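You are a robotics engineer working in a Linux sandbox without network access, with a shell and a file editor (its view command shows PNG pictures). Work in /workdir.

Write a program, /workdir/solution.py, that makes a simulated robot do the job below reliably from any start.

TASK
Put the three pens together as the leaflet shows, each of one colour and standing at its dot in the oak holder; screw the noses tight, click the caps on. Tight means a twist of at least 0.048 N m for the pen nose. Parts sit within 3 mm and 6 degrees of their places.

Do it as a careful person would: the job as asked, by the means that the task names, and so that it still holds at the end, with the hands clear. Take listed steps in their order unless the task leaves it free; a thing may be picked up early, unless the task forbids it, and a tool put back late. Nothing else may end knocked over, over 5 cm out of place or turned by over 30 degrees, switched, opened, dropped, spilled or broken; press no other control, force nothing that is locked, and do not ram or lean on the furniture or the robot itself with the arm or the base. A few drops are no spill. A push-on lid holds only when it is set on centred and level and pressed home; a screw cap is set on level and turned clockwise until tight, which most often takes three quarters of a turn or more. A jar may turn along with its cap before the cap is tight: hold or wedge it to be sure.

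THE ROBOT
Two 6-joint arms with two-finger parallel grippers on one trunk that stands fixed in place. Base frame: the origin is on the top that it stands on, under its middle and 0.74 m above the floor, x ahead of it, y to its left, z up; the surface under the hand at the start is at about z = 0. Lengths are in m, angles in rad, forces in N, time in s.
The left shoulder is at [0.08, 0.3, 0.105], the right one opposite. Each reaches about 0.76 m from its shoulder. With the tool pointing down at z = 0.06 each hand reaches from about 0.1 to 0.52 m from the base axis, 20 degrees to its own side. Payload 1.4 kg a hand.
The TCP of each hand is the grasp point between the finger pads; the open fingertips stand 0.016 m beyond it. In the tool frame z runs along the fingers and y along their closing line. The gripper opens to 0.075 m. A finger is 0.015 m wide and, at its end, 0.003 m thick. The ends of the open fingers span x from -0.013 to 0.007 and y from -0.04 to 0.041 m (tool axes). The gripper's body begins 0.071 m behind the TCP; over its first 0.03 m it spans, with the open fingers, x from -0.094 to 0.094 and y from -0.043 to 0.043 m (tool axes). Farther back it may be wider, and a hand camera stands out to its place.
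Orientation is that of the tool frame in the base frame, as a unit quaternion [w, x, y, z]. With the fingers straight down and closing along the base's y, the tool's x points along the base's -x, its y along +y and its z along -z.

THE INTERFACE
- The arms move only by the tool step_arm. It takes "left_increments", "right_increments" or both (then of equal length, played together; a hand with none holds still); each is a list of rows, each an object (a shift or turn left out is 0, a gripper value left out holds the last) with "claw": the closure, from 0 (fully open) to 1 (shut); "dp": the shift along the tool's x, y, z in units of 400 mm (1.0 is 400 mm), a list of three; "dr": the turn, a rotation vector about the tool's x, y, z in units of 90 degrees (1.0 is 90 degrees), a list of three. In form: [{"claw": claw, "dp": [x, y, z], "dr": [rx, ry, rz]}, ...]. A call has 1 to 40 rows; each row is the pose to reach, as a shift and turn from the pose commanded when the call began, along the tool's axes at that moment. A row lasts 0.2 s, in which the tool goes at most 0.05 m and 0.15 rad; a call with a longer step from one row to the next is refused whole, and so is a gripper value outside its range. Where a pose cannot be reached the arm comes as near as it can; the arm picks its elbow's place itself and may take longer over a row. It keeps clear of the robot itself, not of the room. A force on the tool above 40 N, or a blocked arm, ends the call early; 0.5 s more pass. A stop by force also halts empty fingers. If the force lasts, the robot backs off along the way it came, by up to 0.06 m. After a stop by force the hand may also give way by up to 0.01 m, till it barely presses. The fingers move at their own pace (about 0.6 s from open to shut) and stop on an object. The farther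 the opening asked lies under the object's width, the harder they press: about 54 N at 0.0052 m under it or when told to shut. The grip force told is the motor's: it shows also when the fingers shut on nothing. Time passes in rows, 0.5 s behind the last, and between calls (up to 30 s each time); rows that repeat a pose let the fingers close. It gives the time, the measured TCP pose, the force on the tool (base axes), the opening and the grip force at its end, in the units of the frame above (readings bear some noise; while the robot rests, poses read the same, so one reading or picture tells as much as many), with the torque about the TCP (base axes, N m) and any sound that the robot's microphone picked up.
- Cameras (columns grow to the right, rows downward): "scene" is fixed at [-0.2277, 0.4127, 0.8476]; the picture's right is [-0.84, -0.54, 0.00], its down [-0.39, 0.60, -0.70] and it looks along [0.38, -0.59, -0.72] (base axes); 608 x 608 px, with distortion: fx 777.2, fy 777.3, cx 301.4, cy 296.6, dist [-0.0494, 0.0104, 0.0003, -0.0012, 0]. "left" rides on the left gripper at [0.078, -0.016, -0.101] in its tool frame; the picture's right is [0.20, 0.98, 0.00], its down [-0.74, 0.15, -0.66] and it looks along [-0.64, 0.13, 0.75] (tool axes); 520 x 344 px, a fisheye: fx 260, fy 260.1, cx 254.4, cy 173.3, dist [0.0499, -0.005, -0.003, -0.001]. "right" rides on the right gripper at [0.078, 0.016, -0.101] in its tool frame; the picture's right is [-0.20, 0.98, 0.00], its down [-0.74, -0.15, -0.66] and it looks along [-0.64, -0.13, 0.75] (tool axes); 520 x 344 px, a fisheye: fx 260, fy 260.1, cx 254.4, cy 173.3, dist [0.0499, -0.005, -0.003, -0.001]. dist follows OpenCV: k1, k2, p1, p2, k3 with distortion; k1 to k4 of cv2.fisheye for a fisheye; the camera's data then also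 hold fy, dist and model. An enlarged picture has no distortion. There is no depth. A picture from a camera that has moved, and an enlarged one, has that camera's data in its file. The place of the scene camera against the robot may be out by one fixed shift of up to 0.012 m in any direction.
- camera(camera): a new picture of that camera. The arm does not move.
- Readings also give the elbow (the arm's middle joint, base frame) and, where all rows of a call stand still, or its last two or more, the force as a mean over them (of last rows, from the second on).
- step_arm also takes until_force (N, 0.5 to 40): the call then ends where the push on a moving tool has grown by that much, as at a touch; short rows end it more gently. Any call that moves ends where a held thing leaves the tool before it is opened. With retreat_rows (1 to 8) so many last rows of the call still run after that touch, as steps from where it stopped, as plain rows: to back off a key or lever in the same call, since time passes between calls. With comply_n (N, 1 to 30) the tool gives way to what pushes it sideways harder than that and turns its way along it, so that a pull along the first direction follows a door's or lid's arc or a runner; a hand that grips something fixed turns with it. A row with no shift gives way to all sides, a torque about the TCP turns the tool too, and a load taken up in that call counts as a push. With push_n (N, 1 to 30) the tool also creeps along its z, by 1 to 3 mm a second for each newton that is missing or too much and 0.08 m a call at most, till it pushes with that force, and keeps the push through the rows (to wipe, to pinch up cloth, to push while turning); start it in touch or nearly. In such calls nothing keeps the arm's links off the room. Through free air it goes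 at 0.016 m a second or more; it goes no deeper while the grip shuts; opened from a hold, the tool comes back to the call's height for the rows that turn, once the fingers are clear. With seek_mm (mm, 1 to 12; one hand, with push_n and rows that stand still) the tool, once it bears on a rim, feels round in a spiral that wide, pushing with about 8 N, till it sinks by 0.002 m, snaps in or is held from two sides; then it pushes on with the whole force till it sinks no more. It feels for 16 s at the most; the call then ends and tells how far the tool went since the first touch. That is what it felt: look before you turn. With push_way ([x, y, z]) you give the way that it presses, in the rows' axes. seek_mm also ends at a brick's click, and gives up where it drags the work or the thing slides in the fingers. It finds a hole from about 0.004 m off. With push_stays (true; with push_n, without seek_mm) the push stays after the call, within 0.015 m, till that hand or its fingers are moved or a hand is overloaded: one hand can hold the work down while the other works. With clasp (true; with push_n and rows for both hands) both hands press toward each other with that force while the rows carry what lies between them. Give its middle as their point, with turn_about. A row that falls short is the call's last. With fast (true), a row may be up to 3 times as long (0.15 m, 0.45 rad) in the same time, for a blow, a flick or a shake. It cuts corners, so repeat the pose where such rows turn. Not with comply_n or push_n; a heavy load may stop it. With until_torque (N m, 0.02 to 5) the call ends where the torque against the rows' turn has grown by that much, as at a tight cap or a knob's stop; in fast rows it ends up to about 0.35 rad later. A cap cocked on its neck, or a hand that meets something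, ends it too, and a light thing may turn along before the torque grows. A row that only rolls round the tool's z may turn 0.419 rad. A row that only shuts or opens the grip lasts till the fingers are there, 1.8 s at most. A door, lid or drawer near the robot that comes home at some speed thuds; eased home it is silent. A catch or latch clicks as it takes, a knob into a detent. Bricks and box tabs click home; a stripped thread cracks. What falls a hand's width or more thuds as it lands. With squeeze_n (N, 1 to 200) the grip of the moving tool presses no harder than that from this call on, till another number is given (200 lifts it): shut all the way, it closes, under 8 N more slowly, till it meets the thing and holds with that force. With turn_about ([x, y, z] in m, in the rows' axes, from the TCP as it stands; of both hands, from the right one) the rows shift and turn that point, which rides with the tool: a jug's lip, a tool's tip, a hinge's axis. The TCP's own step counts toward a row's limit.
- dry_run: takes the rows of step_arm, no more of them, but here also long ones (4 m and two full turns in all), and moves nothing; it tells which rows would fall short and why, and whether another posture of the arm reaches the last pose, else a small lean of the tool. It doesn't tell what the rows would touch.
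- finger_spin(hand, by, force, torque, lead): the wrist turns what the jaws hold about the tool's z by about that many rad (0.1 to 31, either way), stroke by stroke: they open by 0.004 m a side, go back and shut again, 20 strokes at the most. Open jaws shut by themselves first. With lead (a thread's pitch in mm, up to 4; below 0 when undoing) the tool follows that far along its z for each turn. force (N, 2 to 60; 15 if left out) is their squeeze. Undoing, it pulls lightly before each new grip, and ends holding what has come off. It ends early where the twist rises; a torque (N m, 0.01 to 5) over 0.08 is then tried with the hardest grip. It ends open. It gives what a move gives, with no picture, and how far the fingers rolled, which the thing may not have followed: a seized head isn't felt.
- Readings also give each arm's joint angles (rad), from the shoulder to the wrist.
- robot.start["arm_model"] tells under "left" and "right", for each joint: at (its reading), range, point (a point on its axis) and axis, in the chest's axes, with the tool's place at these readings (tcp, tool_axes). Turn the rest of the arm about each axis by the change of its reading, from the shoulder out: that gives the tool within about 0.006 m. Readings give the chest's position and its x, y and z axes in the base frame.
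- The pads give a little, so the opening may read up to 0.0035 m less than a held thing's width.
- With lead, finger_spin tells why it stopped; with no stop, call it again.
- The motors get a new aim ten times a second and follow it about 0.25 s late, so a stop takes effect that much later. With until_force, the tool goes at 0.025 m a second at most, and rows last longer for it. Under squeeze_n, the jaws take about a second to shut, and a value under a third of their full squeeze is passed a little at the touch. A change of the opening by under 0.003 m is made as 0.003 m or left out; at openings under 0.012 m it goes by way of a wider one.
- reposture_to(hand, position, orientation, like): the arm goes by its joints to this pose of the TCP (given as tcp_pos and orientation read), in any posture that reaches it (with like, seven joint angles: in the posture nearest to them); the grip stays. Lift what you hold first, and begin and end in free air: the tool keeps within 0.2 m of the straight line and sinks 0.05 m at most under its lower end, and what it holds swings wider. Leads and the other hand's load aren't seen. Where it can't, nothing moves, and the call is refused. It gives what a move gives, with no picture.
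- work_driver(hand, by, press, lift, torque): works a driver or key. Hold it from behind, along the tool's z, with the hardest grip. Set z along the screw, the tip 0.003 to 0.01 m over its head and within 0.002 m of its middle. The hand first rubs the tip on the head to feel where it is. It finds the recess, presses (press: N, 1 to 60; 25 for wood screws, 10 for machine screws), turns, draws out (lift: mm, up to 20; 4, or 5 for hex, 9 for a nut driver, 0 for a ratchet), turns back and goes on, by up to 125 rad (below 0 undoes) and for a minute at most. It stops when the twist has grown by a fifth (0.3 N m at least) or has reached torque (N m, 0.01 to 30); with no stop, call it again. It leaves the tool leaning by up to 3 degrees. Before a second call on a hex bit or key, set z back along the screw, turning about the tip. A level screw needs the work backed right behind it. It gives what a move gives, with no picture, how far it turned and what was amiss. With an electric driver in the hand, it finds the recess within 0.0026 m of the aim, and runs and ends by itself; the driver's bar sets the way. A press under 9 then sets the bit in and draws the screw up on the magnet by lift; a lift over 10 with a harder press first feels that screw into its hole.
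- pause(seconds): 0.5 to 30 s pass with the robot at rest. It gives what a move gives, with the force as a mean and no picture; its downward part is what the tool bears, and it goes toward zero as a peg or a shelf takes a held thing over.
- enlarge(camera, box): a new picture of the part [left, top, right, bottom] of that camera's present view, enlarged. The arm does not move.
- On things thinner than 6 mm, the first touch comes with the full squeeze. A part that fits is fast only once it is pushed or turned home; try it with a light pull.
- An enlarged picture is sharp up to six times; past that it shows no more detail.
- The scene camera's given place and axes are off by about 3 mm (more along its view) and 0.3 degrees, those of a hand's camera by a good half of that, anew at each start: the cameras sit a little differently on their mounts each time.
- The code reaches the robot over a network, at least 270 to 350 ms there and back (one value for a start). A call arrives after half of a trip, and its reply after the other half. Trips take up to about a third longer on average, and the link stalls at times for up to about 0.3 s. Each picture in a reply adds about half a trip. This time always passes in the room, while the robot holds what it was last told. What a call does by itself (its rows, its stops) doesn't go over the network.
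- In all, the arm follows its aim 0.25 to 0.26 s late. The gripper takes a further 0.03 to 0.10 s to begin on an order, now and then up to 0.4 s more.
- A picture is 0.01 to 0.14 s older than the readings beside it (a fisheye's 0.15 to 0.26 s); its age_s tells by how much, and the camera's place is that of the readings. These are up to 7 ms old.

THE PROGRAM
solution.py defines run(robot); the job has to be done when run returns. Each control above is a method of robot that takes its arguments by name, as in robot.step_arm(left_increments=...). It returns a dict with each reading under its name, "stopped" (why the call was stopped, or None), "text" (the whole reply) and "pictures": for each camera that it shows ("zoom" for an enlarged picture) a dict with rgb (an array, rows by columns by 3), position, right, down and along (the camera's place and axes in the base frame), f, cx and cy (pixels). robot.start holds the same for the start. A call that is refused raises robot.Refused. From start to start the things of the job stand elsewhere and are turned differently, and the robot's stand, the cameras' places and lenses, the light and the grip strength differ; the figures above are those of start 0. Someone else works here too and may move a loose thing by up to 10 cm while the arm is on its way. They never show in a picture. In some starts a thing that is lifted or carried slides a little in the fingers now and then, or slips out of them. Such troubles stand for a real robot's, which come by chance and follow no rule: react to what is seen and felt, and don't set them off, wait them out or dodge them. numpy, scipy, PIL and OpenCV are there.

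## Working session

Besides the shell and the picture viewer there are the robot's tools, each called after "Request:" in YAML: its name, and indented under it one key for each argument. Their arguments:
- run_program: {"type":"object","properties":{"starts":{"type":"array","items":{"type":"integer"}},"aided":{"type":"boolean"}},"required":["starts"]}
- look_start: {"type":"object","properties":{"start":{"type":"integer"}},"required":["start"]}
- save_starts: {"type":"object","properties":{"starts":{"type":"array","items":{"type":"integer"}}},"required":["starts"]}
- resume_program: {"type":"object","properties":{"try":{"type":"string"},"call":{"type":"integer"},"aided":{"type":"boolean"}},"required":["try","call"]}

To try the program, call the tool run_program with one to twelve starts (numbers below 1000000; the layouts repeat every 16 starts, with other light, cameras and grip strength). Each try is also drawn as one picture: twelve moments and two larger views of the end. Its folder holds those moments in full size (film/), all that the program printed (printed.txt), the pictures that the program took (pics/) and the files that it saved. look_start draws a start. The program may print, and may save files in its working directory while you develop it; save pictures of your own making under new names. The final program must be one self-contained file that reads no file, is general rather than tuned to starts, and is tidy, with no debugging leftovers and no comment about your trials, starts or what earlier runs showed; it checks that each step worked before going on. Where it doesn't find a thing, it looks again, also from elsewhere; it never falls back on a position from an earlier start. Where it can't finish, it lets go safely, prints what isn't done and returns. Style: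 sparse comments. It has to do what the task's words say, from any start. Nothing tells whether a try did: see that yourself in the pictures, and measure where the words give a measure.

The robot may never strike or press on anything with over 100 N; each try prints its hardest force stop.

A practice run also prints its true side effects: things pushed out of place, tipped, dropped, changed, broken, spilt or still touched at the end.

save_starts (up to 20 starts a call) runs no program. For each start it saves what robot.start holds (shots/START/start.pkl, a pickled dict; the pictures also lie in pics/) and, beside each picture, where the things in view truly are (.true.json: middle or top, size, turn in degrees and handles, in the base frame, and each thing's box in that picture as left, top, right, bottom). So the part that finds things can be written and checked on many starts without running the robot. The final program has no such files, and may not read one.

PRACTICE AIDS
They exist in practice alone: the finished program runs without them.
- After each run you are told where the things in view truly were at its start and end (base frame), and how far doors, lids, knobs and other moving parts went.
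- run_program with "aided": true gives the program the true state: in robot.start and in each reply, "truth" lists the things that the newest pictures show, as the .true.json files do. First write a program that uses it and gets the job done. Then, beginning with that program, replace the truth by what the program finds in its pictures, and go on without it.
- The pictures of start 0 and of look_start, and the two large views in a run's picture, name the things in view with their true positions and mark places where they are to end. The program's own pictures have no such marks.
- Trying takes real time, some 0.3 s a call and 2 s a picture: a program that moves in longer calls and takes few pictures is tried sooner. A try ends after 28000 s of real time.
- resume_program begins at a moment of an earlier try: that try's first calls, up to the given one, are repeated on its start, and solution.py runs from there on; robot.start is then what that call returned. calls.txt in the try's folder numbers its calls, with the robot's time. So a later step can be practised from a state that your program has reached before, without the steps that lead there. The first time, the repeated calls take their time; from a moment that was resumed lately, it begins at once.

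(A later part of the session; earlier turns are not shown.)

```bash
cd /workdir; cat src/e_bench.py
```

```text
def coloured_spots(view, camera):
    """For each colour, the rays (base frame) to the patches of that colour."""
    spots = {}
    for colour in COLOURS:
        mask = (cv2.blur(tint(view.rgb, colour), (2, 2), anchor=(1, 1)) > 0.16).astype(np.uint8)
        _, _, stats, centres = cv2.connectedComponentsWithStats(mask)
        rays = view.rays(centres[1:][(stats[1:, 4] > 8) & (stats[1:, 4] < 2500)]) @ camera[:3, :3].T
        spots[colour] = rays[rays[:, 2] < -0.3]
    return spots


def guess_fixtures(view, camera):
    """Fixtures whose rows would explain three evenly spaced patches of the three colours."""
    spots, eye = coloured_spots(view, camera), camera[:3, 3]
    for name in FIXTURES:
        model = Fixture(name)
        points = {row: {c: eye + rays * (model.colour_height(row) - eye[2]) / rays[:, 2:] for c, rays in spots.items()}
                  for row in model.rows}
        row = next(iter(model.rows))
        for order in itertools.permutations(COLOURS):
            for A, B, C in itertools.product(*(points[row][c] for c in order)):
                if abs(np.linalg.norm(C - A) / model.pitch - 2) > 0.35 or np.linalg.norm(A + C - 2 * B) > 0.016:
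                    continue
                R = rot(UP * (heading(C - A) - np.pi / 2))
                T = pose(R, ((A + B + C) / 3 - R @ model.place(row, 1)) * [1, 1, 0])
                colours = {row: order}
                for other in list(model.rows)[1:]:
                    near = [{c: np.linalg.norm((X - apply(T, model.place(other, i)))[:, :2], axis=1).min(initial=0.022)
                             for c, X in points[other].items()} for i in range(3)]
                    best = min(itertools.permutations(COLOURS), key=lambda o: sum(n[c] for n, c in zip(near, o)))
                    if sum(n[c] < 0.018 for n, c in zip(near, best)) >= 2:
                        colours[other] = best
                if len(colours) == len(model.rows):
                    yield Fixture(name, T, colours)


class Bench:
    """What stands where, as the hand cameras have seen it."""

    def __init__(self, right, left):
        self.right, self.left = right, left
        self.fixtures, self.parts = {}, []
        self.held, self.hold = None, np.eye(4)
        self.middles = [0.0]

    def part(self, kind, colour):
        return next(p for p in self.parts if (p.kind, p.colour) == (kind, colour))

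    def carry_along(self):
        part = self.held
        if part:
            part.T = self.right.T @ self.hold
            if self.right.gap < part.radius:
                self.held, part.fixture = None, None
                raise Trouble(f"the {part} has slipped out of the fingers")

    def visible(self, thing, camera, arm):
        """The thing's outline (base frame) without what the parts and the hands hide."""
        eye = camera[:3, 3]
        outline = Outline().join(thing.outline(apply(inv(thing.T), eye)), thing.T)
        hidden = np.zeros(len(outline.X), bool)
        for part in self.parts:
            if part is not thing:
                hidden |= part.hides(eye, outline.X)
        rays, far = unit(outline.X - eye)[:, None], np.linalg.norm(outline.X - eye, axis=1)[:, None]
        steps = np.arange(0.06, 0.17, 0.002)
        P = apply(arm.mount @ inv(camera), eye + rays * steps[:, None])
        hidden |= ((gripper_distance(P, arm.gap) < 0.0015) & (steps < far)).any(1)
        if arm is self.left:
            P = apply(inv(self.right.T), outline.X[:, None] - rays * np.arange(0, 0.1, 0.002)[:, None])
            hidden |= (gripper_distance(P, self.right.gap) < 0.001).any(1)
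        return Outline().join(outline, keep=~hidden)

    def scene(self, fixture, camera, arm, skip=None):
        outline = self.visible(fixture, camera, arm)
        for part in self.parts if fixture.name != "holder" else ():
            if part.fixture is fixture and part is not skip:
                outline.join(self.visible(part, camera, arm))
        return outline

    def sightings(self, view):
        """The fixtures in a picture of the right hand, each with the camera's pose in its frame."""
        arm, best = self.right, {}
        camera = arm.T @ arm.mount
        for fixture in guess_fixtures(view, camera):
            self.parts = fixture.stock()
            U, share, count = fit([view], inv(camera), lambda U: self.scene(fixture, inv(U), arm),
                                  lambda U: difference(inv(U), camera) / ([0.015] * 3 + [0.06] * 3), (9, 6, 4, 2))
            if share > 0.55: dbg('  guess', fixture.name, fixture.T[:2, 3], share, count)  #D
            if share > 0.66 and count > max(110, best.get(fixture.name, [0])[0]):
                best[fixture.name] = count, fixture, arm.q, inv(U @ fixture.T)
        self.parts = []
        return list(best.values())

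    def arrange(self, sightings):
        """Place the fixtures, together with the joints' offsets, so that all sightings agree."""
        arm = self.right
        self.fixtures = {fixture.name: fixture for _, fixture, _, _ in sorted(sightings, key=lambda s: s[0])}
        names = list(self.fixtures)

        def places(x):
            return {n: pose(rot(UP * a), [px, py, 0]) for n, (px, py, a) in zip(names, x[6:].reshape(-1, 3))}

        def errors(x):
            misses = [difference(arm.kin.forward(q + x[:6]) @ arm.mount, places(x)[fixture.name] @ camera)
                      for _, fixture, q, camera in sightings]
            return np.r_[(np.array(misses) / ([0.003] * 3 + [0.012] * 3)).ravel(), x[:6] / 0.04]

        first = [v for f in self.fixtures.values() for v in (*f.T[:2, 3], heading(f.T[:3, 0]))]
        x = least_squares(errors, np.r_[np.zeros(6), first], loss="soft_l1").x
        arm.bias = x[:6]
        for name, T in places(x).items():
            self.fixtures[name].T = T
        self.parts = [part for fixture in self.fixtures.values() for part in fixture.stock()]
        self.holder = self.fixtures["holder"]
        dbg('arranged', x[:6] * 57.3, x[6:].reshape(-1, 3) * [1e3, 1e3, 57.3], np.abs(errors(x)).max())  #D

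    def look(self, fixture, arm=None, zoom=None, skip=None):
        """Find the hand's true pose from the fixture's edges; zoom is a point and a width to enlarge."""
        arm = arm or self.right
        views = [arm.picture()]
        camera = arm.T @ arm.mount
        self.carry_along()

        def refit(T, rough, reaches):
            weights = arm.doubt(rough)
            return fit(views, T, lambda U: self.scene(fixture, inv(U), arm, skip),
                       lambda U: weights @ difference(inv(U), camera), reaches)

        rough = arm.way_since_seen() > 0.3
        T, share, count = refit(inv(camera), rough, (9, 6, 4, 2) if rough else (6, 3, 2))
        dbg('  look', arm.side, fixture.name, rough, share, count, difference(inv(T), camera) * ([1e3] * 3 + [57.3] * 3))  #D
        if share < 0.8:
            marks = [(apply(inv(camera), X), colour) for thing in (*self.fixtures.values(), *self.parts)
                     if thing is not self.held for X, colour in thing.marks()]
            turns = [best_turn(views[0], marks, rad(9), rad(4))]
            if share < 0.5:
                turns += [pose(rot(rad([x, y, 0]))) for x in (-4, 0, 4) for y in (-4, 0, 4)]
            other = max((refit(turn @ inv(camera), True, (9, 6, 4, 2)) for turn in turns), key=lambda f: f[2])
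            if other[2] > 1.15 * count:
                (T, share, count), rough = other, True
                dbg('  look AGAIN', share, count, difference(inv(T), camera) * ([1e3] * 3 + [57.3] * 3))  #D
        if share < 0.6: overlay(views[0], T, self.scene(fixture, inv(T), arm, skip), 'lost')  #D
        if share < 0.5 or count < 40:
            raise Trouble(f"the {arm.side} camera does not find the {fixture.name}")
        if zoom:
            X = apply(T, zoom[0])
            views.append(arm.picture(X, max(58, int(zoom[1] * arm.lens.f[0] / np.linalg.norm(X)))))
            T = refit(T, rough, (2, 2))[0]
        arm.seen_at(inv(T) @ inv(arm.mount))
        self.carry_along()
        keep(self, arm, views)  #D
        return views[-1]

    def sight(self, arm, view, part, height, span, lean=0.004):
        """Where the part's point at that height shows, against where it is thought to be.

        Gives two ways across the line of sight (sideways, upward), the offsets along them,
        its lean as a rotation vector, and the share of its outline that was found.
        """
        camera = arm.T @ arm.mount
        anchor = part.T @ shift(UP * height)
        outline = self.visible(part, camera, arm)
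        outline = Outline().join(outline, inv(anchor), view.shows(view.pixels(apply(inv(camera), outline.X)), 10))
        if len(outline.X) < 6:
            return np.zeros((2, 3)), np.zeros(2), np.zeros(3), 0.0
        start = inv(camera) @ anchor
        ray, axis = unit(start[:3, 3]), start[:3, 2]
        side = unit(np.cross(axis, ray))
        ways, turns = np.array([side, np.cross(ray, side), ray]), np.array([side, np.cross(axis, side), axis])

        def prior(U):
            d = difference(U, start)
            return np.r_[ways @ d[:3] / [span, span, 1e-5], turns @ d[3:] / [1e-4, lean, 1e-4]]

        pivot = shift(UP * (part.grip - height))
        leans = sorted(np.arange(-int(lean / 0.012), int(lean / 0.012) + 1) * 0.012, key=abs)
        starts = [start @ pivot @ pose(rot(turns[1] @ start[:3, :3] * a)) @ inv(pivot) for a in leans]
        T, share, count = fit([view], best_place(view, starts, outline, part.colour, span), lambda U: outline, prior, (4, 2, 2))
        d = difference(T, start)
        dbg('    sight', arm.side, str(part), share, count, ways[:2] @ d[:3] * 1e3, 'lean', turns[1] @ d[3:] * 57.3)  #D
        overlay(view, T, outline, arm.side[0] + part.kind)  #D
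        return ways[:2] @ camera[:3, :3].T, ways[:2] @ d[:3], camera[:3, :3] @ d[3:], share

    def compare(self, target, height, span):
        """See the held part's foot and the target from both hands; errors common to both cancel."""
        part = self.held
        middle = (part.at(0) + target.at(height)) / 2 if target else part.at(0)
        width = 0.045 + (abs(part.at(0)[2] - middle[2]) * 2)
        arms = self.right, self.left
        views = [self.look(self.holder, arm, (middle, width)) for arm in arms]
        rise = 0.0
        for thing, z in ([(target, height)] if target else []) + [(part, 0.0)]:
            above = self.sight(self.right, views[0], thing, z, span)
            beside = self.sight(self.left, views[1], thing, z, span, 0.05 if thing is part and part.kind != "nose" else 0.004)
            if min(above[3], beside[3]) < 0.3:
                raise Trouble(f"the {thing} does not show where it should")
            move = np.linalg.solve([above[0][0], *beside[0]], [above[1][0], *beside[1]])
            if thing is target:
                rise = move[2]
                target.T = shift(move - UP * rise) @ target.T
            else:
                part.T = pose(rot(beside[2]) @ part.T[:3, :3], part.at(0) + move - UP * rise)
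        self.hold = inv(self.right.T) @ part.T
        self.middles.append(apply(self.hold, UP * part.grip)[1])
        dbg('  hold', apply(self.hold, UP * part.grip) * 1e3, self.hold[:3, 2] * 57.3, 'rise', rise * 1e3)  #D

    def grasp(self, yaw, pitch, X):
        """The hand's pose that has X midway between the pads."""
        return tool(yaw, pitch, X) @ shift([0, -np.median(self.middles), 0])

    def holding(self, yaw, pitch, X):
        """The hand's pose that has the held part upright with its foot at X."""
        R = tool(yaw, pitch)[:3, :3]
        R = swing(R @ self.hold[:3, 2], UP) @ R
        return pose(R, X - R @ self.hold[:3, 3])

    def obstacles(self, arm, ignore=()):
        other = self.left if arm is self.right else self.right
        things = [t for t in (*self.fixtures.values(), *self.parts)
                  if t not in ignore and not (t is self.held and arm is self.right)]
        return np.vstack([t.solid() for t in things] + [other.solid(other.T, other.gap)])

    def clearance(self, arm, T, gap, obstacles):
        """How far the hand and its load, at T, stay from the obstacles and from the table."""
        hand = arm.solid(T, gap)
        balls = hand[-1:]
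        if self.held and arm is self.right:
            load = self.held.solid()
            balls = np.vstack([balls, np.c_[apply(T @ self.hold @ inv(self.held.T), load[:, :3]), load[:, 3]]])
        apart = np.linalg.norm(balls[:, None, :3] - obstacles[:, :3], axis=2) - balls[:, 3:] - obstacles[:, 3]
        fingers = gripper_distance(apply(inv(T), obstacles[:, :3]), gap) - obstacles[:, 3]
        return min(apart.min(), fingers.min(), (hand[:, 2] - hand[:, 3]).min())

    def room_behind(self, arm, T, gap):
        """How far the hand stays from the leaflet, should its easel stand right behind the fixtures."""
        back = self.holder.T[:3, 0] * np.sign(self.holder.T[0, 0])
        edge = max((apply(f.T, f.corners()) @ back).max() for f in self.fixtures.values())
        hand = arm.solid(T, gap)
        return (0.89 * (edge + 0.5 * hand[:, 2] - hand[:, :3] @ back) - hand[:, 3]).min()

    def risk(self, arm, poses, gap, ignore=()):
        """Zero for poses well clear of everything, about one where the hand touches."""
        obstacles = self.obstacles(arm, ignore)
        near = min(self.clearance(arm, T, gap, obstacles) for T in poses)
        behind = min(self.room_behind(arm, T, gap) for T in poses)
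        return max(0, 1 - near / 0.02) ** 2 + 0.2 * max(0, 1 - behind / 0.015)
```

```bash
cd /workdir; cat src/f_job.py
```

```text
OPEN = 0.03
PITCH = {"barrel": rad(20), "refill": rad(20), "nose": 0.0, "cap": rad(10)}
TIGHT = 0.048
THREAD_TURNS = 3.5
SCREW_PRESS = 22
WEDGE = (0.036, 0.052)
TIP = SEATS["refill"] + SHAPES["refill"]["length"]

# Places (x, y, yaw) of the right hand from which it searches the table.
LOOKOUTS = [(0.2, -0.36, -80), (0.2, -0.13, -80), (0.2, -0.19, 80), (0.19, 0.0, 90), (0.19, 0.05, 80)]
MORE_LOOKOUTS = [(0.16, 0.09, 90), (0.22, -0.05, 60), (0.22, -0.12, 90), (0.22, -0.25, 90), (0.22, -0.2, -60),
                 (0.22, -0.3, -90), (0.22, -0.43, -80), (0.16, -0.5, 0)]


class Job:
    def __init__(self, robot):
        self.robot = robot
        self.right, self.left = Arm(robot, "right"), Arm(robot, "left")
        self.bench = Bench(self.right, self.left)
        self.done = []
        self.watching = "aside"
        self.yaw = self.origin = None
        self.turns, self.free = 0.0, []

    def survey(self):
        arm, bench = self.right, self.bench
        sightings = bench.sightings(arm.lens)
        self.left.follow(self.left.sweep(self.left.leaning(self.rest_pose(self.left))))
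        for number, (x, y, yaw) in enumerate(LOOKOUTS + MORE_LOOKOUTS):
            if number >= len(LOOKOUTS) and len({s[1].name for s in sightings}) == len(FIXTURES):
                break
            q = arm.leaning(tool(rad(yaw), 0, [x, y, 0.16]))
            if q is not None and arm.passes(arm.sweep(q)):
                arm.follow(arm.sweep(q))
                sightings += bench.sightings(arm.picture())
        missing = set(FIXTURES) - {s[1].name for s in sightings}
        if missing:
            raise Trouble("could not find the " + " and the ".join(sorted(missing)))
        bench.arrange(sightings)

    def travel(self, arm, T, gap=None):
        """Go to T over everything, by the safest of some ways that the arm can take."""
        bench, start = self.bench, arm.T
        end = arm.joints(T)[0]
        ways = [arm.sweep(end)]
        for rise, bulge in itertools.product((0, 0.02, 0.04, 0.06, 0.09, 0.12), (0, 0.025, -0.025)):
            height = min(start[2, 3], T[2, 3]) + rise
            tops = [arm.leaning(shift(UP * max(0, height - U[2, 3])) @ U) for U in (start, T)]
            if all(q is not None for q in tops):
                middle = arm.kin.forward(np.mean(tops, 0) + arm.bias)
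                out = unit((middle[:3, 3] - arm.kin.base) * [1, 1, 0])
                over = arm.leaning(shift(out * bulge) @ middle)
                if over is not None:
                    ways.append(arm.sweep(tops[0], over, tops[1], end))

        def cost(way):
            poses = [arm.kin.forward(q + arm.bias) for q in way]
            between = [U for U in poses if min(np.linalg.norm((U - E)[:2, 3]) for E in (start, T)) > 0.008]
            return bench.risk(arm, between or poses[-1:], max(arm.gap, gap or 0)) + 0.001 * len(way)

        for value, way in sorted(((cost(way), way) for way in ways), key=lambda c: c[0])[:8]:
            if value < 0.9 and arm.passes(way):
                dbg('travel', arm.side, T[:3, 3], 'cost', value, len(way), 'top', max(arm.kin.forward(q)[2, 3] for q in way))  #D
                way = [arm.q, *way]
                stopped = arm.follow(way[1:], gap)["stopped"]
                bench.carry_along()
                if not stopped or np.linalg.norm((arm.T - T)[:3, 3]) < 0.008:
                    return
                arm.follow(way[np.argmin(np.linalg.norm(way - arm.q, axis=1))::-1])
        dbg('costs', sorted(round(cost(w), 2) for w in ways))  #D
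        raise Trouble(f"the {arm.side} arm finds no free way")

    def rest_pose(self, arm):
        outward = np.sign(arm.kin.base[1])
        return tool(0, rad(10), arm.kin.base + [0.16, 0.035 * outward, 0.17])

    def stand_aside(self):
        """Take the left hand out of the right one's way."""
        if self.watching != "aside":
            self.watching = None
            self.travel(self.left, self.rest_pose(self.left))
            self.watching = "aside"

    def watch(self, index):
        """Bring the left camera to a side view of that pen's place."""
        arm, bench = self.left, self.bench
        if self.watching == index:
            return
        hole = self.hole(index) * [1, 1, 0]
        row = bench.holder.T[:3, 1] * np.sign(bench.holder.T[:3, 1] @ (arm.kin.base - hole))
        probe = hole + np.linspace(0.07, 0.12, 6)[:, None] * UP
        others = [p for p in bench.parts if np.linalg.norm(p.at(0)[:2] - hole[:2]) > 0.02 and p is not bench.held]
        options = []
        for turn, far in itertools.product(rad([0, 7, -7, 14]), (0.2, 0.23)):
            way = rot(UP * turn) @ row
            T = tool(heading(-way), rad(40), hole + way * far + UP * 0.145)
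            hidden = sum(p.hides((T @ arm.mount)[:3, 3], probe).mean() for p in others)
            options.append((bench.risk(arm, [T], arm.gap) + 0.3 * hidden + far + 0.1 * abs(turn), T))
        T = self.first_in_reach(arm, [(cost, [T], T) for cost, T in options])
        self.watching = None
        self.travel(arm, T)
        bench.look(bench.holder, arm)
        if np.linalg.norm((arm.T - T)[:3, 3]) > 0.008:
            arm.go(T, step=0.005)
        self.watching = index

    def first_in_reach(self, arm, options):
        """Of (cost, poses, result), the result with the least cost whose poses the arm reaches."""
        for spare in (0.008, 0.004, 0):
            for cost, poses, result in sorted(options, key=lambda o: o[0]):
                if cost < 1.3 and arm.reaches(*poses, spare=spare):
                    dbg('choice', arm.side, cost, heading(-poses[0][:3, 0]) * 57.3, poses[0][:3, 3] * 1e3, spare)  #D
                    return result
        raise Trouble(f"the {arm.side} arm cannot reach that place")

    def hole(self, index):
        return apply(self.bench.holder.T, self.bench.holder.place("hole", index))

    def seat(self, kind, index):
        return shift(self.hole(index) * [1, 1, 0] + UP * SEATS[kind])

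    def shut_on(self, part, squeeze=200):
        self.right.jaws(0, squeeze_n=squeeze)
        if abs(self.right.gap - (2 * part.radius - 0.0012)) > 0.002:
            raise Trouble(f"the fingers did not close on the {part}")

    def fetch(self, part, index):
        """Pick the part out of its rack."""
        arm, bench, rack = self.right, self.bench, part.fixture
        pitch, facing = PITCH[part.kind], heading(rack.T[:3, 0])
        over = max(p.at(p.length)[2] for p in bench.parts if p.fixture is rack) + 0.032 - part.at(part.grip)[2]
        options = []
        # A cap's clip lies along its rack's x: the pads must miss it.
        for turn in rad([-34, -17, 0, 17, 34] if part.kind == "cap" else np.arange(-120, 121, 10)):
            G = bench.grasp(facing + turn, pitch, part.at(part.grip))
            poses = [shift(UP * over) @ G, G]
            cost = bench.risk(arm, poses, OPEN, [part, rack]) - 0.1 * min(0.3, *(arm.joints(T)[1] for T in poses))
            if part.kind == "cap":
                poses += [tool(heading(bench.holder.T[:3, 0]) + turn, pitch, self.hole(index) + UP * z) for z in (0.08, 0.135)]
            options.append((cost, poses, (turn, G)))
        turn, G = self.first_in_reach(arm, options)
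        self.travel(arm, shift(UP * over) @ G, OPEN)
        bench.look(rack)
        for height, tolerance in ((part.length - part.grip + 0.024, 0.002), (0.012, 0.002), (0, 0.001)):
            arm.go(shift(UP * height) @ G, step=0.007)
            bench.look(rack)
            arm.settle(shift(UP * height) @ G, tolerance)
        self.shut_on(part)
        dbg('shut', str(part), arm.gap * 1e3, difference(arm.T, G)[:3] * 1e3)  #D
        bench.look(rack, skip=part)
        bench.held, bench.hold, self.origin = part, inv(arm.T) @ part.T, (part.T, turn)
        arm.go(shift(UP * (part.shown[0] + 0.014)) @ arm.T, step=0.005)
        part.shown[0] = 0
        bench.carry_along()

    def bring(self, part, index, mouth, turns=rad([0, -15, 15, 30, -30])):
        """Carry the part to above the pen's place, whose top is at the height mouth."""
        arm, bench = self.right, self.bench
        facing, pitch, place = heading(bench.holder.T[:3, 0]), PITCH[part.kind], self.hole(index) * [1, 1, 0]
        pen = [p for p in bench.parts if np.linalg.norm(p.at(0)[:2] - place[:2]) < 0.02]
        lowest = SEATS[part.kind] + 0.024 * (part.kind == "refill")
        options = []
        for rank, turn in enumerate(turns):
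            poses = [bench.holding(facing + turn, pitch, place + UP * z) for z in (mouth + 0.012, lowest)]
            options.append((bench.risk(arm, poses, OPEN, [bench.holder, *pen]) + 0.03 * rank, poses, turn))
        self.yaw = facing + self.first_in_reach(arm, options)
        self.travel(arm, bench.holding(self.yaw, pitch, place + UP * (mouth + 0.012)))
        bench.look(bench.holder)
        self.watch(index)

    def holding(self, X, z):
        return self.bench.holding(self.yaw, PITCH[self.bench.held.kind], [X[0], X[1], z])

    def align(self, index, target, height, z, tolerance, span=0.002):
        """Hold the part's foot at the height z, over the target's point or over the hole."""
        bench, part = self.bench, self.bench.held
        X = target.at(height) if target else self.hole(index)
        for attempt in range(6):
            self.right.settle(self.holding(X, z), tolerance, 12, bench.hold[:3, 3])
            bench.compare(target, height, span if attempt == 0 else 0.002)
            X = target.at(height) if target else self.hole(index)
            miss = part.at(0) - [X[0], X[1], z]
            dbg('align', str(part), attempt, miss * 1e3, 'tilt', part.T[:2, 2] * 57.3)  #D
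            truth(X)  #D
            if np.hypot(*miss[:2]) < tolerance * (1.3 + attempt / 6) and abs(miss[2]) < 0.002 and part.T[2, 2] > np.cos(rad(1.5)):
                break
        return X

    def lower(self, X, z):
        """Lower the part's foot toward the height z. Gives by how much it stays above."""
        self.right.go(self.holding(X, z), step=0.002, learn=False)
        self.bench.carry_along()
        dbg('lower', z, (self.bench.held.at(0) - [X[0], X[1], z]) * 1e3, 'F', self.right.force)  #D
        return self.bench.held.at(0)[2] - z

    def feel_in(self, X, mouth, depth):
        """Let the part feel its way into the opening under it. Tells whether it went that deep."""
        arm, bench = self.right, self.bench
        if self.lower(X, mouth - 0.006) > 0.003:
            arm.push(10, seek_mm=3)
            arm.resync()
            bench.look(bench.holder)
            dbg('seek', (bench.held.at(0) - X) * 1e3, bench.held.at(0)[2])  #D
            if bench.held.at(0)[2] > mouth - 0.004:
                return False
        return bench.held.at(0)[2] < mouth - depth or self.lower(X, mouth - depth) < 0.006

    def let_go(self, part, index):
        self.bench.held = None
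        self.seated(part, index)
        self.back_off()

    def seated(self, part, index):
        """Note the part as sitting in its pen, with what it covers and what covers it."""
        bench = self.bench
        part.T, part.fixture = self.seat(part.kind, index), bench.holder
        pen = [p for p in bench.parts if p.colour == part.colour and p.fixture is bench.holder]
        for p in pen:
            p.T = self.seat(p.kind, index)
            p.shown = [max(0, bench.holder.top - SEATS[p.kind]), p.length]
            if p.kind == "refill":
                p.shown[0] = SEATS["barrel"] + SHAPES["barrel"]["length"] - SEATS["refill"]

    def check_seat(self, part, index):
        bench = self.bench
        self.watch(index)
        height = (max(part.band[0], part.shown[0]) + part.band[1]) / 2
        view = bench.look(bench.holder, self.left, (part.at(height), 0.075))
        _, offset, lean, share = bench.sight(self.left, view, part, height, 0.005, 0.02)
        dbg('CHECK', str(part), offset * 1e3, np.linalg.norm(lean) * 57.3, share)  #D
        truth(part.at(0))  #D
        if share < 0.3 or abs(offset[1]) > (0.0025 if part.kind == "refill" else 0.0016) or abs(offset[0]) > 0.006:
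            raise Trouble(f"the {part} does not sit in its place")

    def insert(self, part, index):
        """A barrel into its hole, or a refill into its barrel."""
        bench = self.bench
        barrel = bench.part("barrel", part.colour) if part.kind == "refill" else None
        mouth = barrel.at(barrel.length)[2] if barrel else bench.holder.top
        self.bring(part, index, mouth)
        self.align(index, barrel, 0.066, mouth + 0.009, 0.004, span=0.008)
        for _ in range(4):
            X = self.align(index, barrel, 0.066, mouth + 0.0025, 0.0006)
            if self.feel_in(X, mouth, part.grip - 0.022 if barrel else 0.027):
                break
            self.right.go(self.holding(X, mouth + 0.006), step=0.003)
        else:
            raise Trouble(f"the {part} does not go in")
        self.let_go(part, index)

    def mount_nose(self, nose, index):
        arm, bench = self.right, self.bench
        barrel, refill = bench.part("barrel", nose.colour), bench.part("refill", nose.colour)
        stub = barrel.at(barrel.length)[2]
        refill.shown = [stub - SEATS["refill"], refill.length]
        self.watch(index)
        self.bring(nose, index, TIP, rad([30, 15, 45, 0]))
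        for attempt in range(6):
            X = self.align(index, refill, 0.09, TIP + 0.004, 0.0007, span=0.006)
            aside = 0.0015 * min(attempt, 1) * np.array([np.cos(2.4 * attempt), np.sin(2.4 * attempt), 0])
            if self.lower(X + aside, TIP - 0.018) < 0.003:
                break
            arm.go(self.holding(X, TIP + 0.004), step=0.003)
        else:
            raise Trouble(f"the {nose} does not pass over the refill")
        refill.shown = [0, 0]
        for _ in range(25):
            X = self.align(index, barrel, 0.066, stub + 0.002, 0.00035)
            self.lower(X, stub - 0.009)
            self.yaw -= rad(15)
            if self.lower(X, stub - 0.009) < 0.005:
                break
            arm.go(self.holding(X, stub + 0.003), step=0.003, learn=False)
            self.yaw += rad(15)
        else:
            raise Trouble(f"the {nose} does not go onto the thread")
        bench.held = None
        self.seated(nose, index)
        self.turns, self.free = 0.0, []
        ck(self, 'on_' + nose.colour)  #D
        self.screw(nose, index, gripped=True)

    def stroke_range(self, X, wedge):
        """The yaws between which the hand can turn about the upright line through X."""
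        arm, bench = self.right, self.bench
        pen = [p for p in bench.parts if np.linalg.norm(p.at(0)[:2] - X[:2]) < 0.02]
        ends = [self.yaw, self.yaw]
        for end, step, width in ((0, -15, 44), (1, 15, 119), (0, -15, 119)):
            while ends[1] - ends[0] < rad(width):
                poses = [bench.grasp(ends[end] + rad(step), 0, X + off) for off in (0, -0.04 * UP, wedge - 0.03 * UP)]
                if bench.risk(arm, poses[:1], OPEN, pen) > 0.6 or not arm.reaches(*poses, spare=0.004):
                    break
                ends[end] += rad(step)
        dbg('range', np.array(ends) * 57.3)  #D
        return ends

    def stroke(self, aim, first, last, stops=0):
        """Turn clockwise while aiming at a point under the grip. Gives the mean press and twist, or None if stopped."""
        arm, bench = self.right, self.bench
        way, felt = arm.line(arm.aim, bench.grasp(first, 0, aim), 0.003), []
        for yaw in np.linspace(first, last, max(1, stops) + 1)[1:]:
            way += arm.line(way[-1] if way else arm.aim, bench.grasp(yaw, 0, aim), 0.01)
            if arm.play([*way, way[-1], way[-1]])["stopped"]:
                return None
            way = []
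            felt.append((arm.force[2], arm.twist))
        dbg('   felt', np.array(felt).T[0], np.array(felt).T[1], (arm.aim - arm.q)[5] * 1e3)  #D
        arm.resync()
        return np.mean(felt, 0)

    def screw(self, nose, index, gripped=False):
        """Screw the nose home, pressing the barrel down; at the end the pen is also wedged in its hole."""
        arm, bench = self.right, self.bench
        X = nose.at(nose.grip + 0.001)
        sideways = np.cross(unit((X - arm.kin.base) * [1, 1, 0]), UP)
        low, high = self.stroke_range(X, sideways * WEDGE[1])
        if gripped and self.yaw > low + 0.1:
            self.stroke(X - UP * 0.012, self.yaw, low)
        depth, wedge, tight = 0.018, WEDGE[0], 0
        for _ in range(int(8 * 2 * np.pi / max(high - low, rad(30)))):
            arm.jaws(OPEN)
            G = bench.grasp(high, 0, X)
            arm.go(G)
            bench.look(bench.holder)
            arm.settle(G, 0.0015)
            self.shut_on(nose, 54)
            last = self.turns > THREAD_TURNS
            measure = last or (self.turns > 0.6 and len(self.free) < 3)
            felt = self.stroke(X - UP * depth + sideways * wedge * last, high, low, 8 * measure)
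            if felt is None:
                depth, wedge = 0.85 * depth, max(0.02, wedge - 0.005 * last)
                continue
            press, twist = felt
            self.turns += (high - low) / (2 * np.pi)
            dbg('stroke', self.turns, 'press', press, 'twist', twist, 'gain', twist - np.mean(self.free or [0]), 'depth', depth, wedge * last)  #D
            if measure: truth(X, True)  #D
            if last:
                tight += twist - np.mean(self.free) > 1.3 * TIGHT
                wedge = min(WEDGE[1], wedge + 0.005)
            elif measure:
                self.free.append(twist)
            if tight == 2:
                break
            depth = min(0.04, depth * np.clip((SCREW_PRESS / max(press, 1)) ** 0.6, 0.8, 1.2))
        else:
            raise Trouble(f"the {nose} does not come tight")
        self.let_go(nose, index)

    def mount_cap(self, cap, index):
        arm, bench = self.right, self.bench
        nose = bench.part("nose", cap.colour)
        self.watch(index)
        self.bring(cap, index, TIP, [self.origin[1]])
        for _ in range(4):
            X = self.align(index, nose, 0.012, TIP + 0.006, 0.001, span=0.006)
            if self.lower(X, TIP - 0.014) < 0.004 and self.lower(X, SEATS["cap"] + 0.001) < 0.006:
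                break
            arm.go(self.holding(X, TIP + 0.006), step=0.003)
        else:
            raise Trouble(f"the {cap} does not go over the nose")
        if not self.click():
            raise Trouble(f"the {cap} does not click")
        self.let_go(cap, index)

    def click(self):
        return any("snap" in self.right.push(force, rows=8)["text"] for force in (18, 24, 30, 30))

    def press_home(self, part, index):
        """Take hold again of a part that is in its pen, and finish it."""
        arm, bench = self.right, self.bench
        self.watch(index)
        G = bench.grasp(self.yaw, PITCH[part.kind], part.at(part.grip))
        self.travel(arm, shift(UP * (part.length - part.grip + 0.035)) @ G, OPEN)
        for height in (0.012, 0):
            bench.look(bench.holder)
            arm.go(shift(UP * height) @ G, step=0.005)
        if part.kind == "nose":
            return self.screw(part, index)
        self.shut_on(part)
        if part.kind == "cap":
            self.click()
        else:
            arm.push(8, rows=8)
        self.let_go(part, index)

    def mount(self, part, index):
        """Do one step of the leaflet, from wherever the part has got to."""
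        bench = self.bench
        if part.fixture is bench.holder:
            self.press_home(part, index)
        else:
            if not bench.held:
                if part.kind in ("barrel", "refill"):
                    self.stand_aside()
                self.fetch(part, index)
            {"nose": self.mount_nose, "cap": self.mount_cap}.get(part.kind, self.insert)(part, index)
        self.check_seat(part, index)

    def back_off(self):
        """Lift the right hand, and what it holds, clear of the pens."""
        arm, bench = self.right, self.bench
        arm.resync()
        bench.carry_along()
        if not bench.held:
            arm.jaws(OPEN)
        lowest = bench.held.at(0)[2] if bench.held else arm.T[2, 3] - 0.016
        tops = [p.at(p.length)[2] for p in bench.parts
                if p is not bench.held and np.linalg.norm((p.T - arm.T)[:2, 3]) < 0.04]
        rise = max([0.06, *tops]) + 0.012 - lowest
        if rise > 0:
            arm.go(shift(UP * rise) @ arm.T, step=0.005)

    def put_back(self):
        """Set the held part down where it was taken from."""
        arm, bench, part = self.right, self.bench, self.bench.held
        place, turn = self.origin
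        if part.kind in ("barrel", "refill"):
            self.stand_aside()
        self.yaw = heading(part.fixture.T[:3, 0]) + turn
        self.travel(arm, self.holding(place[:3, 3], 0.11 if part.kind in ("barrel", "refill") else 0.08))
        for height in (0.045, 0.034, place[2, 3]):
            bench.look(part.fixture)
            self.lower(place[:3, 3], height)
        bench.held = None
        self.back_off()

    def steps(self):
        """The leaflet's order; among the pens, the one farthest from the left camera first."""
        order = sorted(range(3), key=lambda i: -np.linalg.norm(self.hole(i) - self.left.kin.base))
        return [(self.bench.part(kind, self.bench.holder.colours["dot"][i]), i) for kind in SHAPES for i in order]

    def assemble(self):
        for part, index in self.steps():
            if part in self.done: continue  #D
            ck(self, '%02d' % len(self.done))  #D
            for attempt in range(4):
                try:
                    self.mount(part, index)
                    break
                except (Trouble, self.robot.Refused) as trouble:
                    print(f"Trouble with the {part}: {trouble}")
                    dbg('TROUBLE', trouble)  #D
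                    self.back_off()
                    if attempt == 3 or part.fixture is None:
                        raise
            self.done.append(part)

    def clear_hands(self):
        self.back_off()
        if self.bench.held:
            self.put_back()
        self.stand_aside()
        self.travel(self.right, self.rest_pose(self.right))

    def finish(self):
        try:
            self.assemble()
        except (Trouble, self.robot.Refused):
            print("Not done:", ", ".join(str(part) for part, _ in self.steps() if part not in self.done))
        else:
            print("All three pens are assembled.")
        try:
            self.clear_hands()
        except (Trouble, self.robot.Refused) as trouble:
            print(f"The hands could not be taken further away: {trouble}")
            self.right.jaws(OPEN)


def run(robot):
    job = Job(robot)
    _S['job'] = job  #D
    try:
        job.survey()
    except (Trouble, robot.Refused) as trouble:
        print(f"Nothing is done: {trouble}")
    else:
        job.finish()
```

```bash
cd /workdir; cat dev/harness.py dev/main.py dev/build.sh dev/off2.py dev/lg.py dev/st.py dev/hold.py dev/ed.py dev/mont.py; ls runs | tail -30
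```

```text
# ---------------- development harness ----------------
import pickle as _pk, time as _time, os as _os, sys as _sys, traceback as _tb
np.set_printoptions(precision=4, suppress=True, linewidth=200)
_LOG=[];_VIEWS=[];_S={'n':0,'clock':0,'pic':0,'truth':[]}
class _Rob:
    def __init__(s,r): s._r=r; s.start=r.start; s.Refused=r.Refused
    def __getattr__(s,name):
        f=getattr(s._r,name)
        def g(**k):
            _S['n']+=1
            r=f(**k)
            _S['clock']=r.get('clock',_S['clock'])
            if r.get('truth'): _S['truth']=r['truth']
            _LOG.append((_S['n'],name,k,{a:b for a,b in r.items() if a!='pictures'}))
            if name not in('camera','enlarge','dry_run'):
                ex=[l for l in r['text'].split('\n') if l.split(':')[0].split('_')[0] not in('left','right','clock','chest position','chest axes','truth') and 'allow a turn' not in l and 'stops so far' not in l]
                if ex or r['stopped']: dbg('  <%s>'%name,[e[:110] for e in ex] or r['stopped'])
            return r
        return g
_F=None
def dbg(*a):
    global _F
    if _F is None:_F=open('dbg.txt','w')
    print('%d|%.0f|'%(_S['n'],_S['clock']),*[x.round(2) if isinstance(x,np.ndarray) else round(float(x),3) if isinstance(x,(float,np.floating)) else x for x in a],file=_F,flush=True)
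_CL=('Job','Arm','Kinematics','View','Part','Fixture','Outline','Bench')
def _dump(obj,f):
    class P(_pk.Pickler):
        def persistent_id(s,o):
            if isinstance(o,_Rob): return 'robot'
            return o.__name__ if isinstance(o,type) and o.__name__ in _CL else None
        def reducer_override(s,o):
            if type(o).__name__ in _CL and not isinstance(o,type):
                d=vars(o)
                if type(o).__name__=='View': d=dict(d,rgb=d['rgb'].astype(np.uint8) if o.__dict__.get('kept') else np.zeros(d['rgb'].shape[:2]+(0,),np.uint8))
                return (object.__new__,(type(o),),d)
            return NotImplemented
    P(f).dump(obj)
def _load(f,robot=None):
    class U(_pk.Unpickler):
        def persistent_load(s,n): return robot if n=='robot' else globals()[n]
    return U(f).load()
def ck(job,name):
    with open('ck_%s.pkl'%name,'wb') as f:_dump((job,_S['n']),f)
    dbg('CHECKPOINT',name,'call',_S['n'])
def restore(path,robot):
    job,_S['n']=_load(open(path,'rb'),robot)
    refresh(job.bench)
    return job
def refresh(b):
    for f in b.fixtures.values(): f.half,f.top,f.pitch,f.rows=FIXTURES[f.name].values()
    for p in b.parts: vars(p).update(SHAPES[p.kind])
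def keep(bench,arm,views):
    if KEEP and len(views)>1:
        for v in views:v.kept=True
        _os.makedirs('kept',exist_ok=True)
        with open('kept/%04d.pkl'%_S['n'],'wb') as f:_dump((bench,arm,views),f)
def truth(X,fresh=False):
    if not _S['truth']: return
    if fresh: _S['job'].left.picture(np.array([0,0,1.]),58)
    dbg('      T',' | '.join('%s %d %d z%d y%d t%d'%(t['name'][4:],t['centre'][0]*1e3+.5,np.floor(t['centre'][1]*1e3+.5),t['foot_top_z'][0]*1e3+.5,t['yaw'],t['tilt']) for t in _S['truth'] if np.hypot(t['centre'][0]-X[0],t['centre'][1]-X[1])<0.03 and t['name'].startswith('pen')))
def overlay(view,T,outline,name=None,k=None):
    if name and not OVERLAYS and name!='lost': return
    k=k or (2 if view.model else 1)
    im=cv2.resize(np.clip(255*(view.rgb/255)**0.75,0,255).astype(np.uint8),None,fx=k,fy=k,interpolation=cv2.INTER_CUBIC)
    X,uv,n,_=find_edges(view,T,outline,2)
    P=lambda a:tuple(np.round(((a+.5)*k-.5)*16).astype(int).tolist())
    for a in view.pixels(apply(T,outline.X)):
        if abs(a).max()<2000: cv2.circle(im,P(a),14,(255,0,255),-1,cv2.LINE_AA,4)
    for a,m,nn in zip(view.pixels(apply(T,X)),uv,n):
        cv2.circle(im,P(a),16,(0,255,0) if abs((a-m)@nn)<1.5 else (255,255,0),-1,cv2.LINE_AA,4)
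    if name: cv2.imwrite('ov_%04d_%s.jpg'%(_S['n'],name),im[...,::-1])
    return im
_real_run=run
def run(robot):
    rob=_Rob(robot);t=_time.time()
    try: devrun(rob)
    except Exception as e:
        dbg('EXC',_tb.format_exc(limit=-5));print('EXC',repr(e))
    finally:
        dbg('real time',_time.time()-t,'cpu',_time.process_time())
        _pk.dump(_LOG,open('log.pkl','wb'))
KEEP=OVERLAYS=True
def devrun(robot):
    if not CK: return _real_run(robot)
    job=restore(CK,robot);_S['job']=job
    job.finish()
#!/bin/bash
# usage: build.sh [run-prefix checkpoint [main file]]
cd /workdir; CK=None; [ -n "$2" ] && CK="'$(ls -d /workdir/runs/$1*|head -1)/ck_$2.pkl'" && grep "CHECKPOINT $2" runs/$1*/dbg.txt
(cat src/[a-f]_*.py dev/harness.py; echo "CK=$CK"; cat ${3:-dev/main.py}) > solution.py; python3 -m py_compile solution.py
# offline: source + harness, for kept views
import sys,glob,os
exec(''.join(open(f).read() for f in sorted(glob.glob('/workdir/src/[a-z]_*.py')))+open('/workdir/dev/harness.py').read())
sys.path.insert(0,'/workdir/dev');from mont import mont
def dbg(*a): print(*[x.round(3) if isinstance(x,np.ndarray) else round(float(x),3) if isinstance(x,(float,np.floating)) else x for x in a])
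IMS=[];_ov=overlay
def overlay(view,T,outline,name=None,k=None): IMS.append(_ov(view,T,outline,None,k))
def kept(run,n):
    b,arm,views=_load(open(glob.glob('/workdir/runs/%s*/kept/%04d.pkl'%(run,n))[0],'rb'))
    for v in views: v.rgb=v.rgb.astype(np.float32)
    refresh(b)
    return b,arm,views
import sys,pickle,glob,numpy as np
np.set_printoptions(precision=1,suppress=True,linewidth=200)
L=pickle.load(open(glob.glob('/workdir/runs/%s*/log.pkl'%sys.argv[1])[0],'rb'))
a,b=map(int,sys.argv[2:4])
for n,name,k,r in L:
    if a<=n<=b and name not in('camera','enlarge','dry_run'):
        s='left' if 'left_increments' in k else 'right'
        rows=k.get(s+'_increments')
        print(n,name[:4],s[0],*( (len(rows),np.array(rows[-1].get('dp'))*400,np.array(rows[-1].get('dr',[0,0,0]))*90) if rows else ()),{a:b for a,b in k.items() if a.split('_')[0] in('push','seek','squeeze') and a!='push_way'} or '','p',np.array(r[s+'_tcp_pos'])*1e3,'q6',r[s+'_joint angles'][-1],'F',r[s+'_wrist_force'],'M',r[s+'_ft_torque'],'gap',round(r[s+'_finger_gap']*1e3,1),r['stopped'] or '')
import sys,glob,re,numpy as np
# statistics of presses on the stub
rows=[]
for f in sorted(sum((glob.glob('/workdir/runs/%s*/dbg.txt'%p) for p in sys.argv[1:]),[])):
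    last=None;seq={};L=open(f).read().split('\n');first=False
    for l in L:
        m=re.search(r'align (\w+) nose \d+ \[(.*?)\]',l)
        if m: last=(m[1],np.array(m[2].split(),float));first=True
        m=re.search(r'lower 0.073 \[(.*?)\]',l)
        if m and last:
            z=float(m[1].split()[2])
            if first: seq.setdefault(last[0],[]).append([*last[1][:2],z<5,z<5])
            else: seq[last[0]][-1][3]=z<5
            first=False
    for c,s in seq.items():
        print(f.split('/')[-2],c,' '.join('(%.1f,%.1f)%s'%(x,y,'+' if a else '~' if b else '-') for x,y,a,b in s));rows+=s
rows=np.array(rows);ok=rows[:,3]>0
print(len(rows),ok.mean(),'ok mean',rows[ok,:2].mean(0),'fail mean',rows[~ok,:2].mean(0))
import sys,glob,re,numpy as np
for f in sorted(sum((glob.glob('/workdir/runs/%s*/dbg.txt'%p) for p in sys.argv[1:]),[])):
    out=[];cur=None
    for l in open(f):
        m=re.search(r'shut (\w+) (\w+) (\S+)',l)
        if m: cur=[m[1][0]+m[2][0],[]];out.append(cur)
        m=re.search(r'  hold \[(.*?)\] \[(.*?)\]',l)
        if m and cur: cur[1].append(np.array((m[1]+' '+m[2]).split(),float))
    print(f.split('/')[-2][4:].ljust(8),' '.join('%s:%.1f/%.1f'%(n,np.abs(np.array(h)[:,:3]).max(),np.ptp(np.array(h)[:,:3],axis=0).max()) for n,h in out if h))
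def sub(f,a,b,c=1):
    f='/workdir/src/'+f;s=open(f).read();assert a in s,(f,a);open(f,'w').write(s.replace(a,b) if c==0 else s.replace(a,b,c))
def between(f,a,b,new):
    f='/workdir/src/'+f;s=open(f).read();i=s.index(a);j=s.index(b,i) if b else len(s);open(f,'w').write(s[:i]+new+s[j:])
import sys
from PIL import Image, ImageDraw
def mont(files,out='pics/m.png',cols=3,w=520):
    ims=[Image.open(f).convert('RGB') if isinstance(f,str) else Image.fromarray(f) for f in files]
    ims=[i.resize((w,int(i.height*w/i.width)),Image.LANCZOS) for i in ims]
    h=max(i.height for i in ims); rows=(len(ims)+cols-1)//cols
    W=Image.new('RGB',(w*min(cols,len(ims)),h*rows))
    for k,i in enumerate(ims):
        W.paste(i,(w*(k%cols),h*(k//cols)))
        ImageDraw.Draw(W).text((w*(k%cols)+3,h*(k//cols)+3),files[k].split('/')[-1] if isinstance(files[k],str) else str(k),fill=(255,255,0))
    W.save(out)
if __name__=='__main__':
    mont(sys.argv[3:],cols=int(sys.argv[1]),w=int(sys.argv[2]))
043_start0
044_start2
044_start3
044_start4
045_start1
045_start10
045_start11
045_start12
045_start13
045_start14
045_start15
045_start5
045_start6
045_start7
045_start8
045_start9
046_start8
047_start8
048_start16
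048_start17
048_start18
048_start19
048_start20
048_start21
048_start22
048_start23
048_start24
048_start25
048_start26
048_start27
```

```bash
cd /workdir; grep -n "red refill" runs/048_start21/dbg.txt | head -80; ls runs/048_start21/kept | wc -l; ls runs/048_start21 | head -30
```

```text
265:257|387| shut red refill 4.4 [-0.36  0.24  0.22]
278:272|406|     sight right red refill 0.958 46 [ 0.31 -0.43] lean 0.051
279:272|406|     sight left red refill 0.88 44 [ 1.21 -1.1 ] lean -0.371
281:272|406| align red refill 0 [ 0.8   1.29 -2.96] tilt [-0.13 -0.01]
287:276|406|     sight right red refill 0.979 46 [ 0.02 -0.42] lean 0.073
288:276|406|     sight left red refill 0.9 45 [-0.05  0.54] lean -0.134
290:276|406| align red refill 1 [ 0.8   1.03 -3.  ] tilt [-0.25  0.01]
296:280|406|     sight right red refill 0.957 45 [-0.01 -0.46] lean 0.109
297:280|406|     sight left red refill 0.824 42 [0.07 0.44] lean -0.229
299:280|406| align red refill 2 [ 0.77  0.79 -3.13] tilt [-0.47  0.02]
305:284|406|     sight right red refill 1.0 48 [-0.02 -0.52] lean 0.111
306:284|406|     sight left red refill 0.76 38 [0.2  0.54] lean -1.433
308:284|406| align red refill 3 [ 1.01  0.54 -3.17] tilt [-1.9  -0.02]
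314:289|419|     sight right red refill 0.844 38 [ 0.11 -0.09] lean 0.15
315:289|419|     sight left red refill 0.894 42 [-1.   -0.53] lean 1.304
317:289|419| align red refill 4 [ 1.14 -0.29 -1.46] tilt [1.09 0.2 ]
323:296|427|     sight right red refill 0.945 52 [-0.07  0.61] lean 0.145
324:296|427|     sight left red refill 0.745 41 [ 0.71 -0.72] lean -0.806
326:296|427| align red refill 0 [ 0.76 -0.18 -1.34] tilt [-0.78 -0.09]
332:301|432|     sight right red refill 0.957 44 [0.03 0.85] lean 0.1
333:301|432|     sight left red refill 0.725 37 [ 0.01 -1.45] lean -0.091
335:301|432| align red refill 1 [ 0.55 -0.43 -2.04] tilt [-0.24 -0.1 ]
341:306|436|     sight right red refill 0.957 44 [0.04 1.96] lean 0.026
342:306|436|     sight left red refill 0.755 40 [ 0.98 -1.06] lean -2.044
344:306|436| align red refill 2 [ 0.79 -0.19 -2.04] tilt [-2.03 -0.21]
350:311|441|     sight right red refill 0.885 46 [ 0.07 -0.73] lean 0.242
351:311|441|     sight left red refill 0.868 46 [ 1.12 -0.62] lean -1.506
353:311|441| align red refill 3 [ 0.79  0.01 -2.09] tilt [-1.51  0.17]
359:316|445|     sight right red refill 0.98 48 [-0.04  1.79] lean 0.252
360:316|445|     sight left red refill 0.885 46 [ 0.56 -1.09] lean -1.505
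362:316|445| align red refill 4 [ 0.74 -0.24 -2.09] tilt [-1.42 -0.14]
368:321|450|     sight right red refill 0.87 47 [ 0.1  -0.04] lean 0.217
369:321|450|     sight left red refill 0.865 45 [ 0.26 -0.3 ] lean -0.822
371:321|450| align red refill 5 [ 0.51  0.6  -1.84] tilt [-0.9  -0.02]
379:331|471|     sight right red refill 0.362 29 [-0.58  0.44] lean -0.041
380:331|471|     sight left red refill 0.75 30 [ 0.63 -0.32] lean -1.782
382:331|471| align red refill 0 [ 0.18 -1.78 -1.84] tilt [-1.69 -0.04]
388:337|477|     sight right red refill 0.37 20 [ 0.46 -0.25] lean 0.015
389:337|477|     sight left red refill 0.731 38 [-1.51 -0.5 ] lean 0.628
391:337|477| align red refill 1 [-0.54  0.64 -1.03] tilt [0.47 0.08]
395:344|493|     sight left red refill 0.688 22 [ 1.82 -4.31] lean -0.164
396:344|493| CHECK red refill [ 1.82 -4.31] 0.164 0.688
397:344|493| TROUBLE the red refill does not sit in its place
401:353|508| TROUBLE the fingers did not close on the red refill
405:363|525| TROUBLE the fingers did not close on the red refill
409:373|543| TROUBLE the fingers did not close on the red refill
69
calls.txt
ck_00.pkl
ck_01.pkl
ck_02.pkl
ck_03.pkl
ck_04.pkl
dbg.txt
film
film.png
kept
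log.pkl
ov_0046_lbarrel.jpg
ov_0046_rbarrel.jpg
ov_0050_lbarrel.jpg
ov_0050_rbarrel.jpg
ov_0054_lbarrel.jpg
ov_0054_rbarrel.jpg
ov_0058_lbarrel.jpg
ov_0058_rbarrel.jpg
ov_0062_lbarrel.jpg
ov_0062_rbarrel.jpg
ov_0066_lbarrel.jpg
ov_0066_rbarrel.jpg
ov_0073_lbarrel.jpg
ov_0073_rbarrel.jpg
ov_0080_lbarrel.jpg
ov_0113_lbarrel.jpg
ov_0113_rbarrel.jpg
ov_0119_lbarrel.jpg
ov_0119_rbarrel.jpg
```

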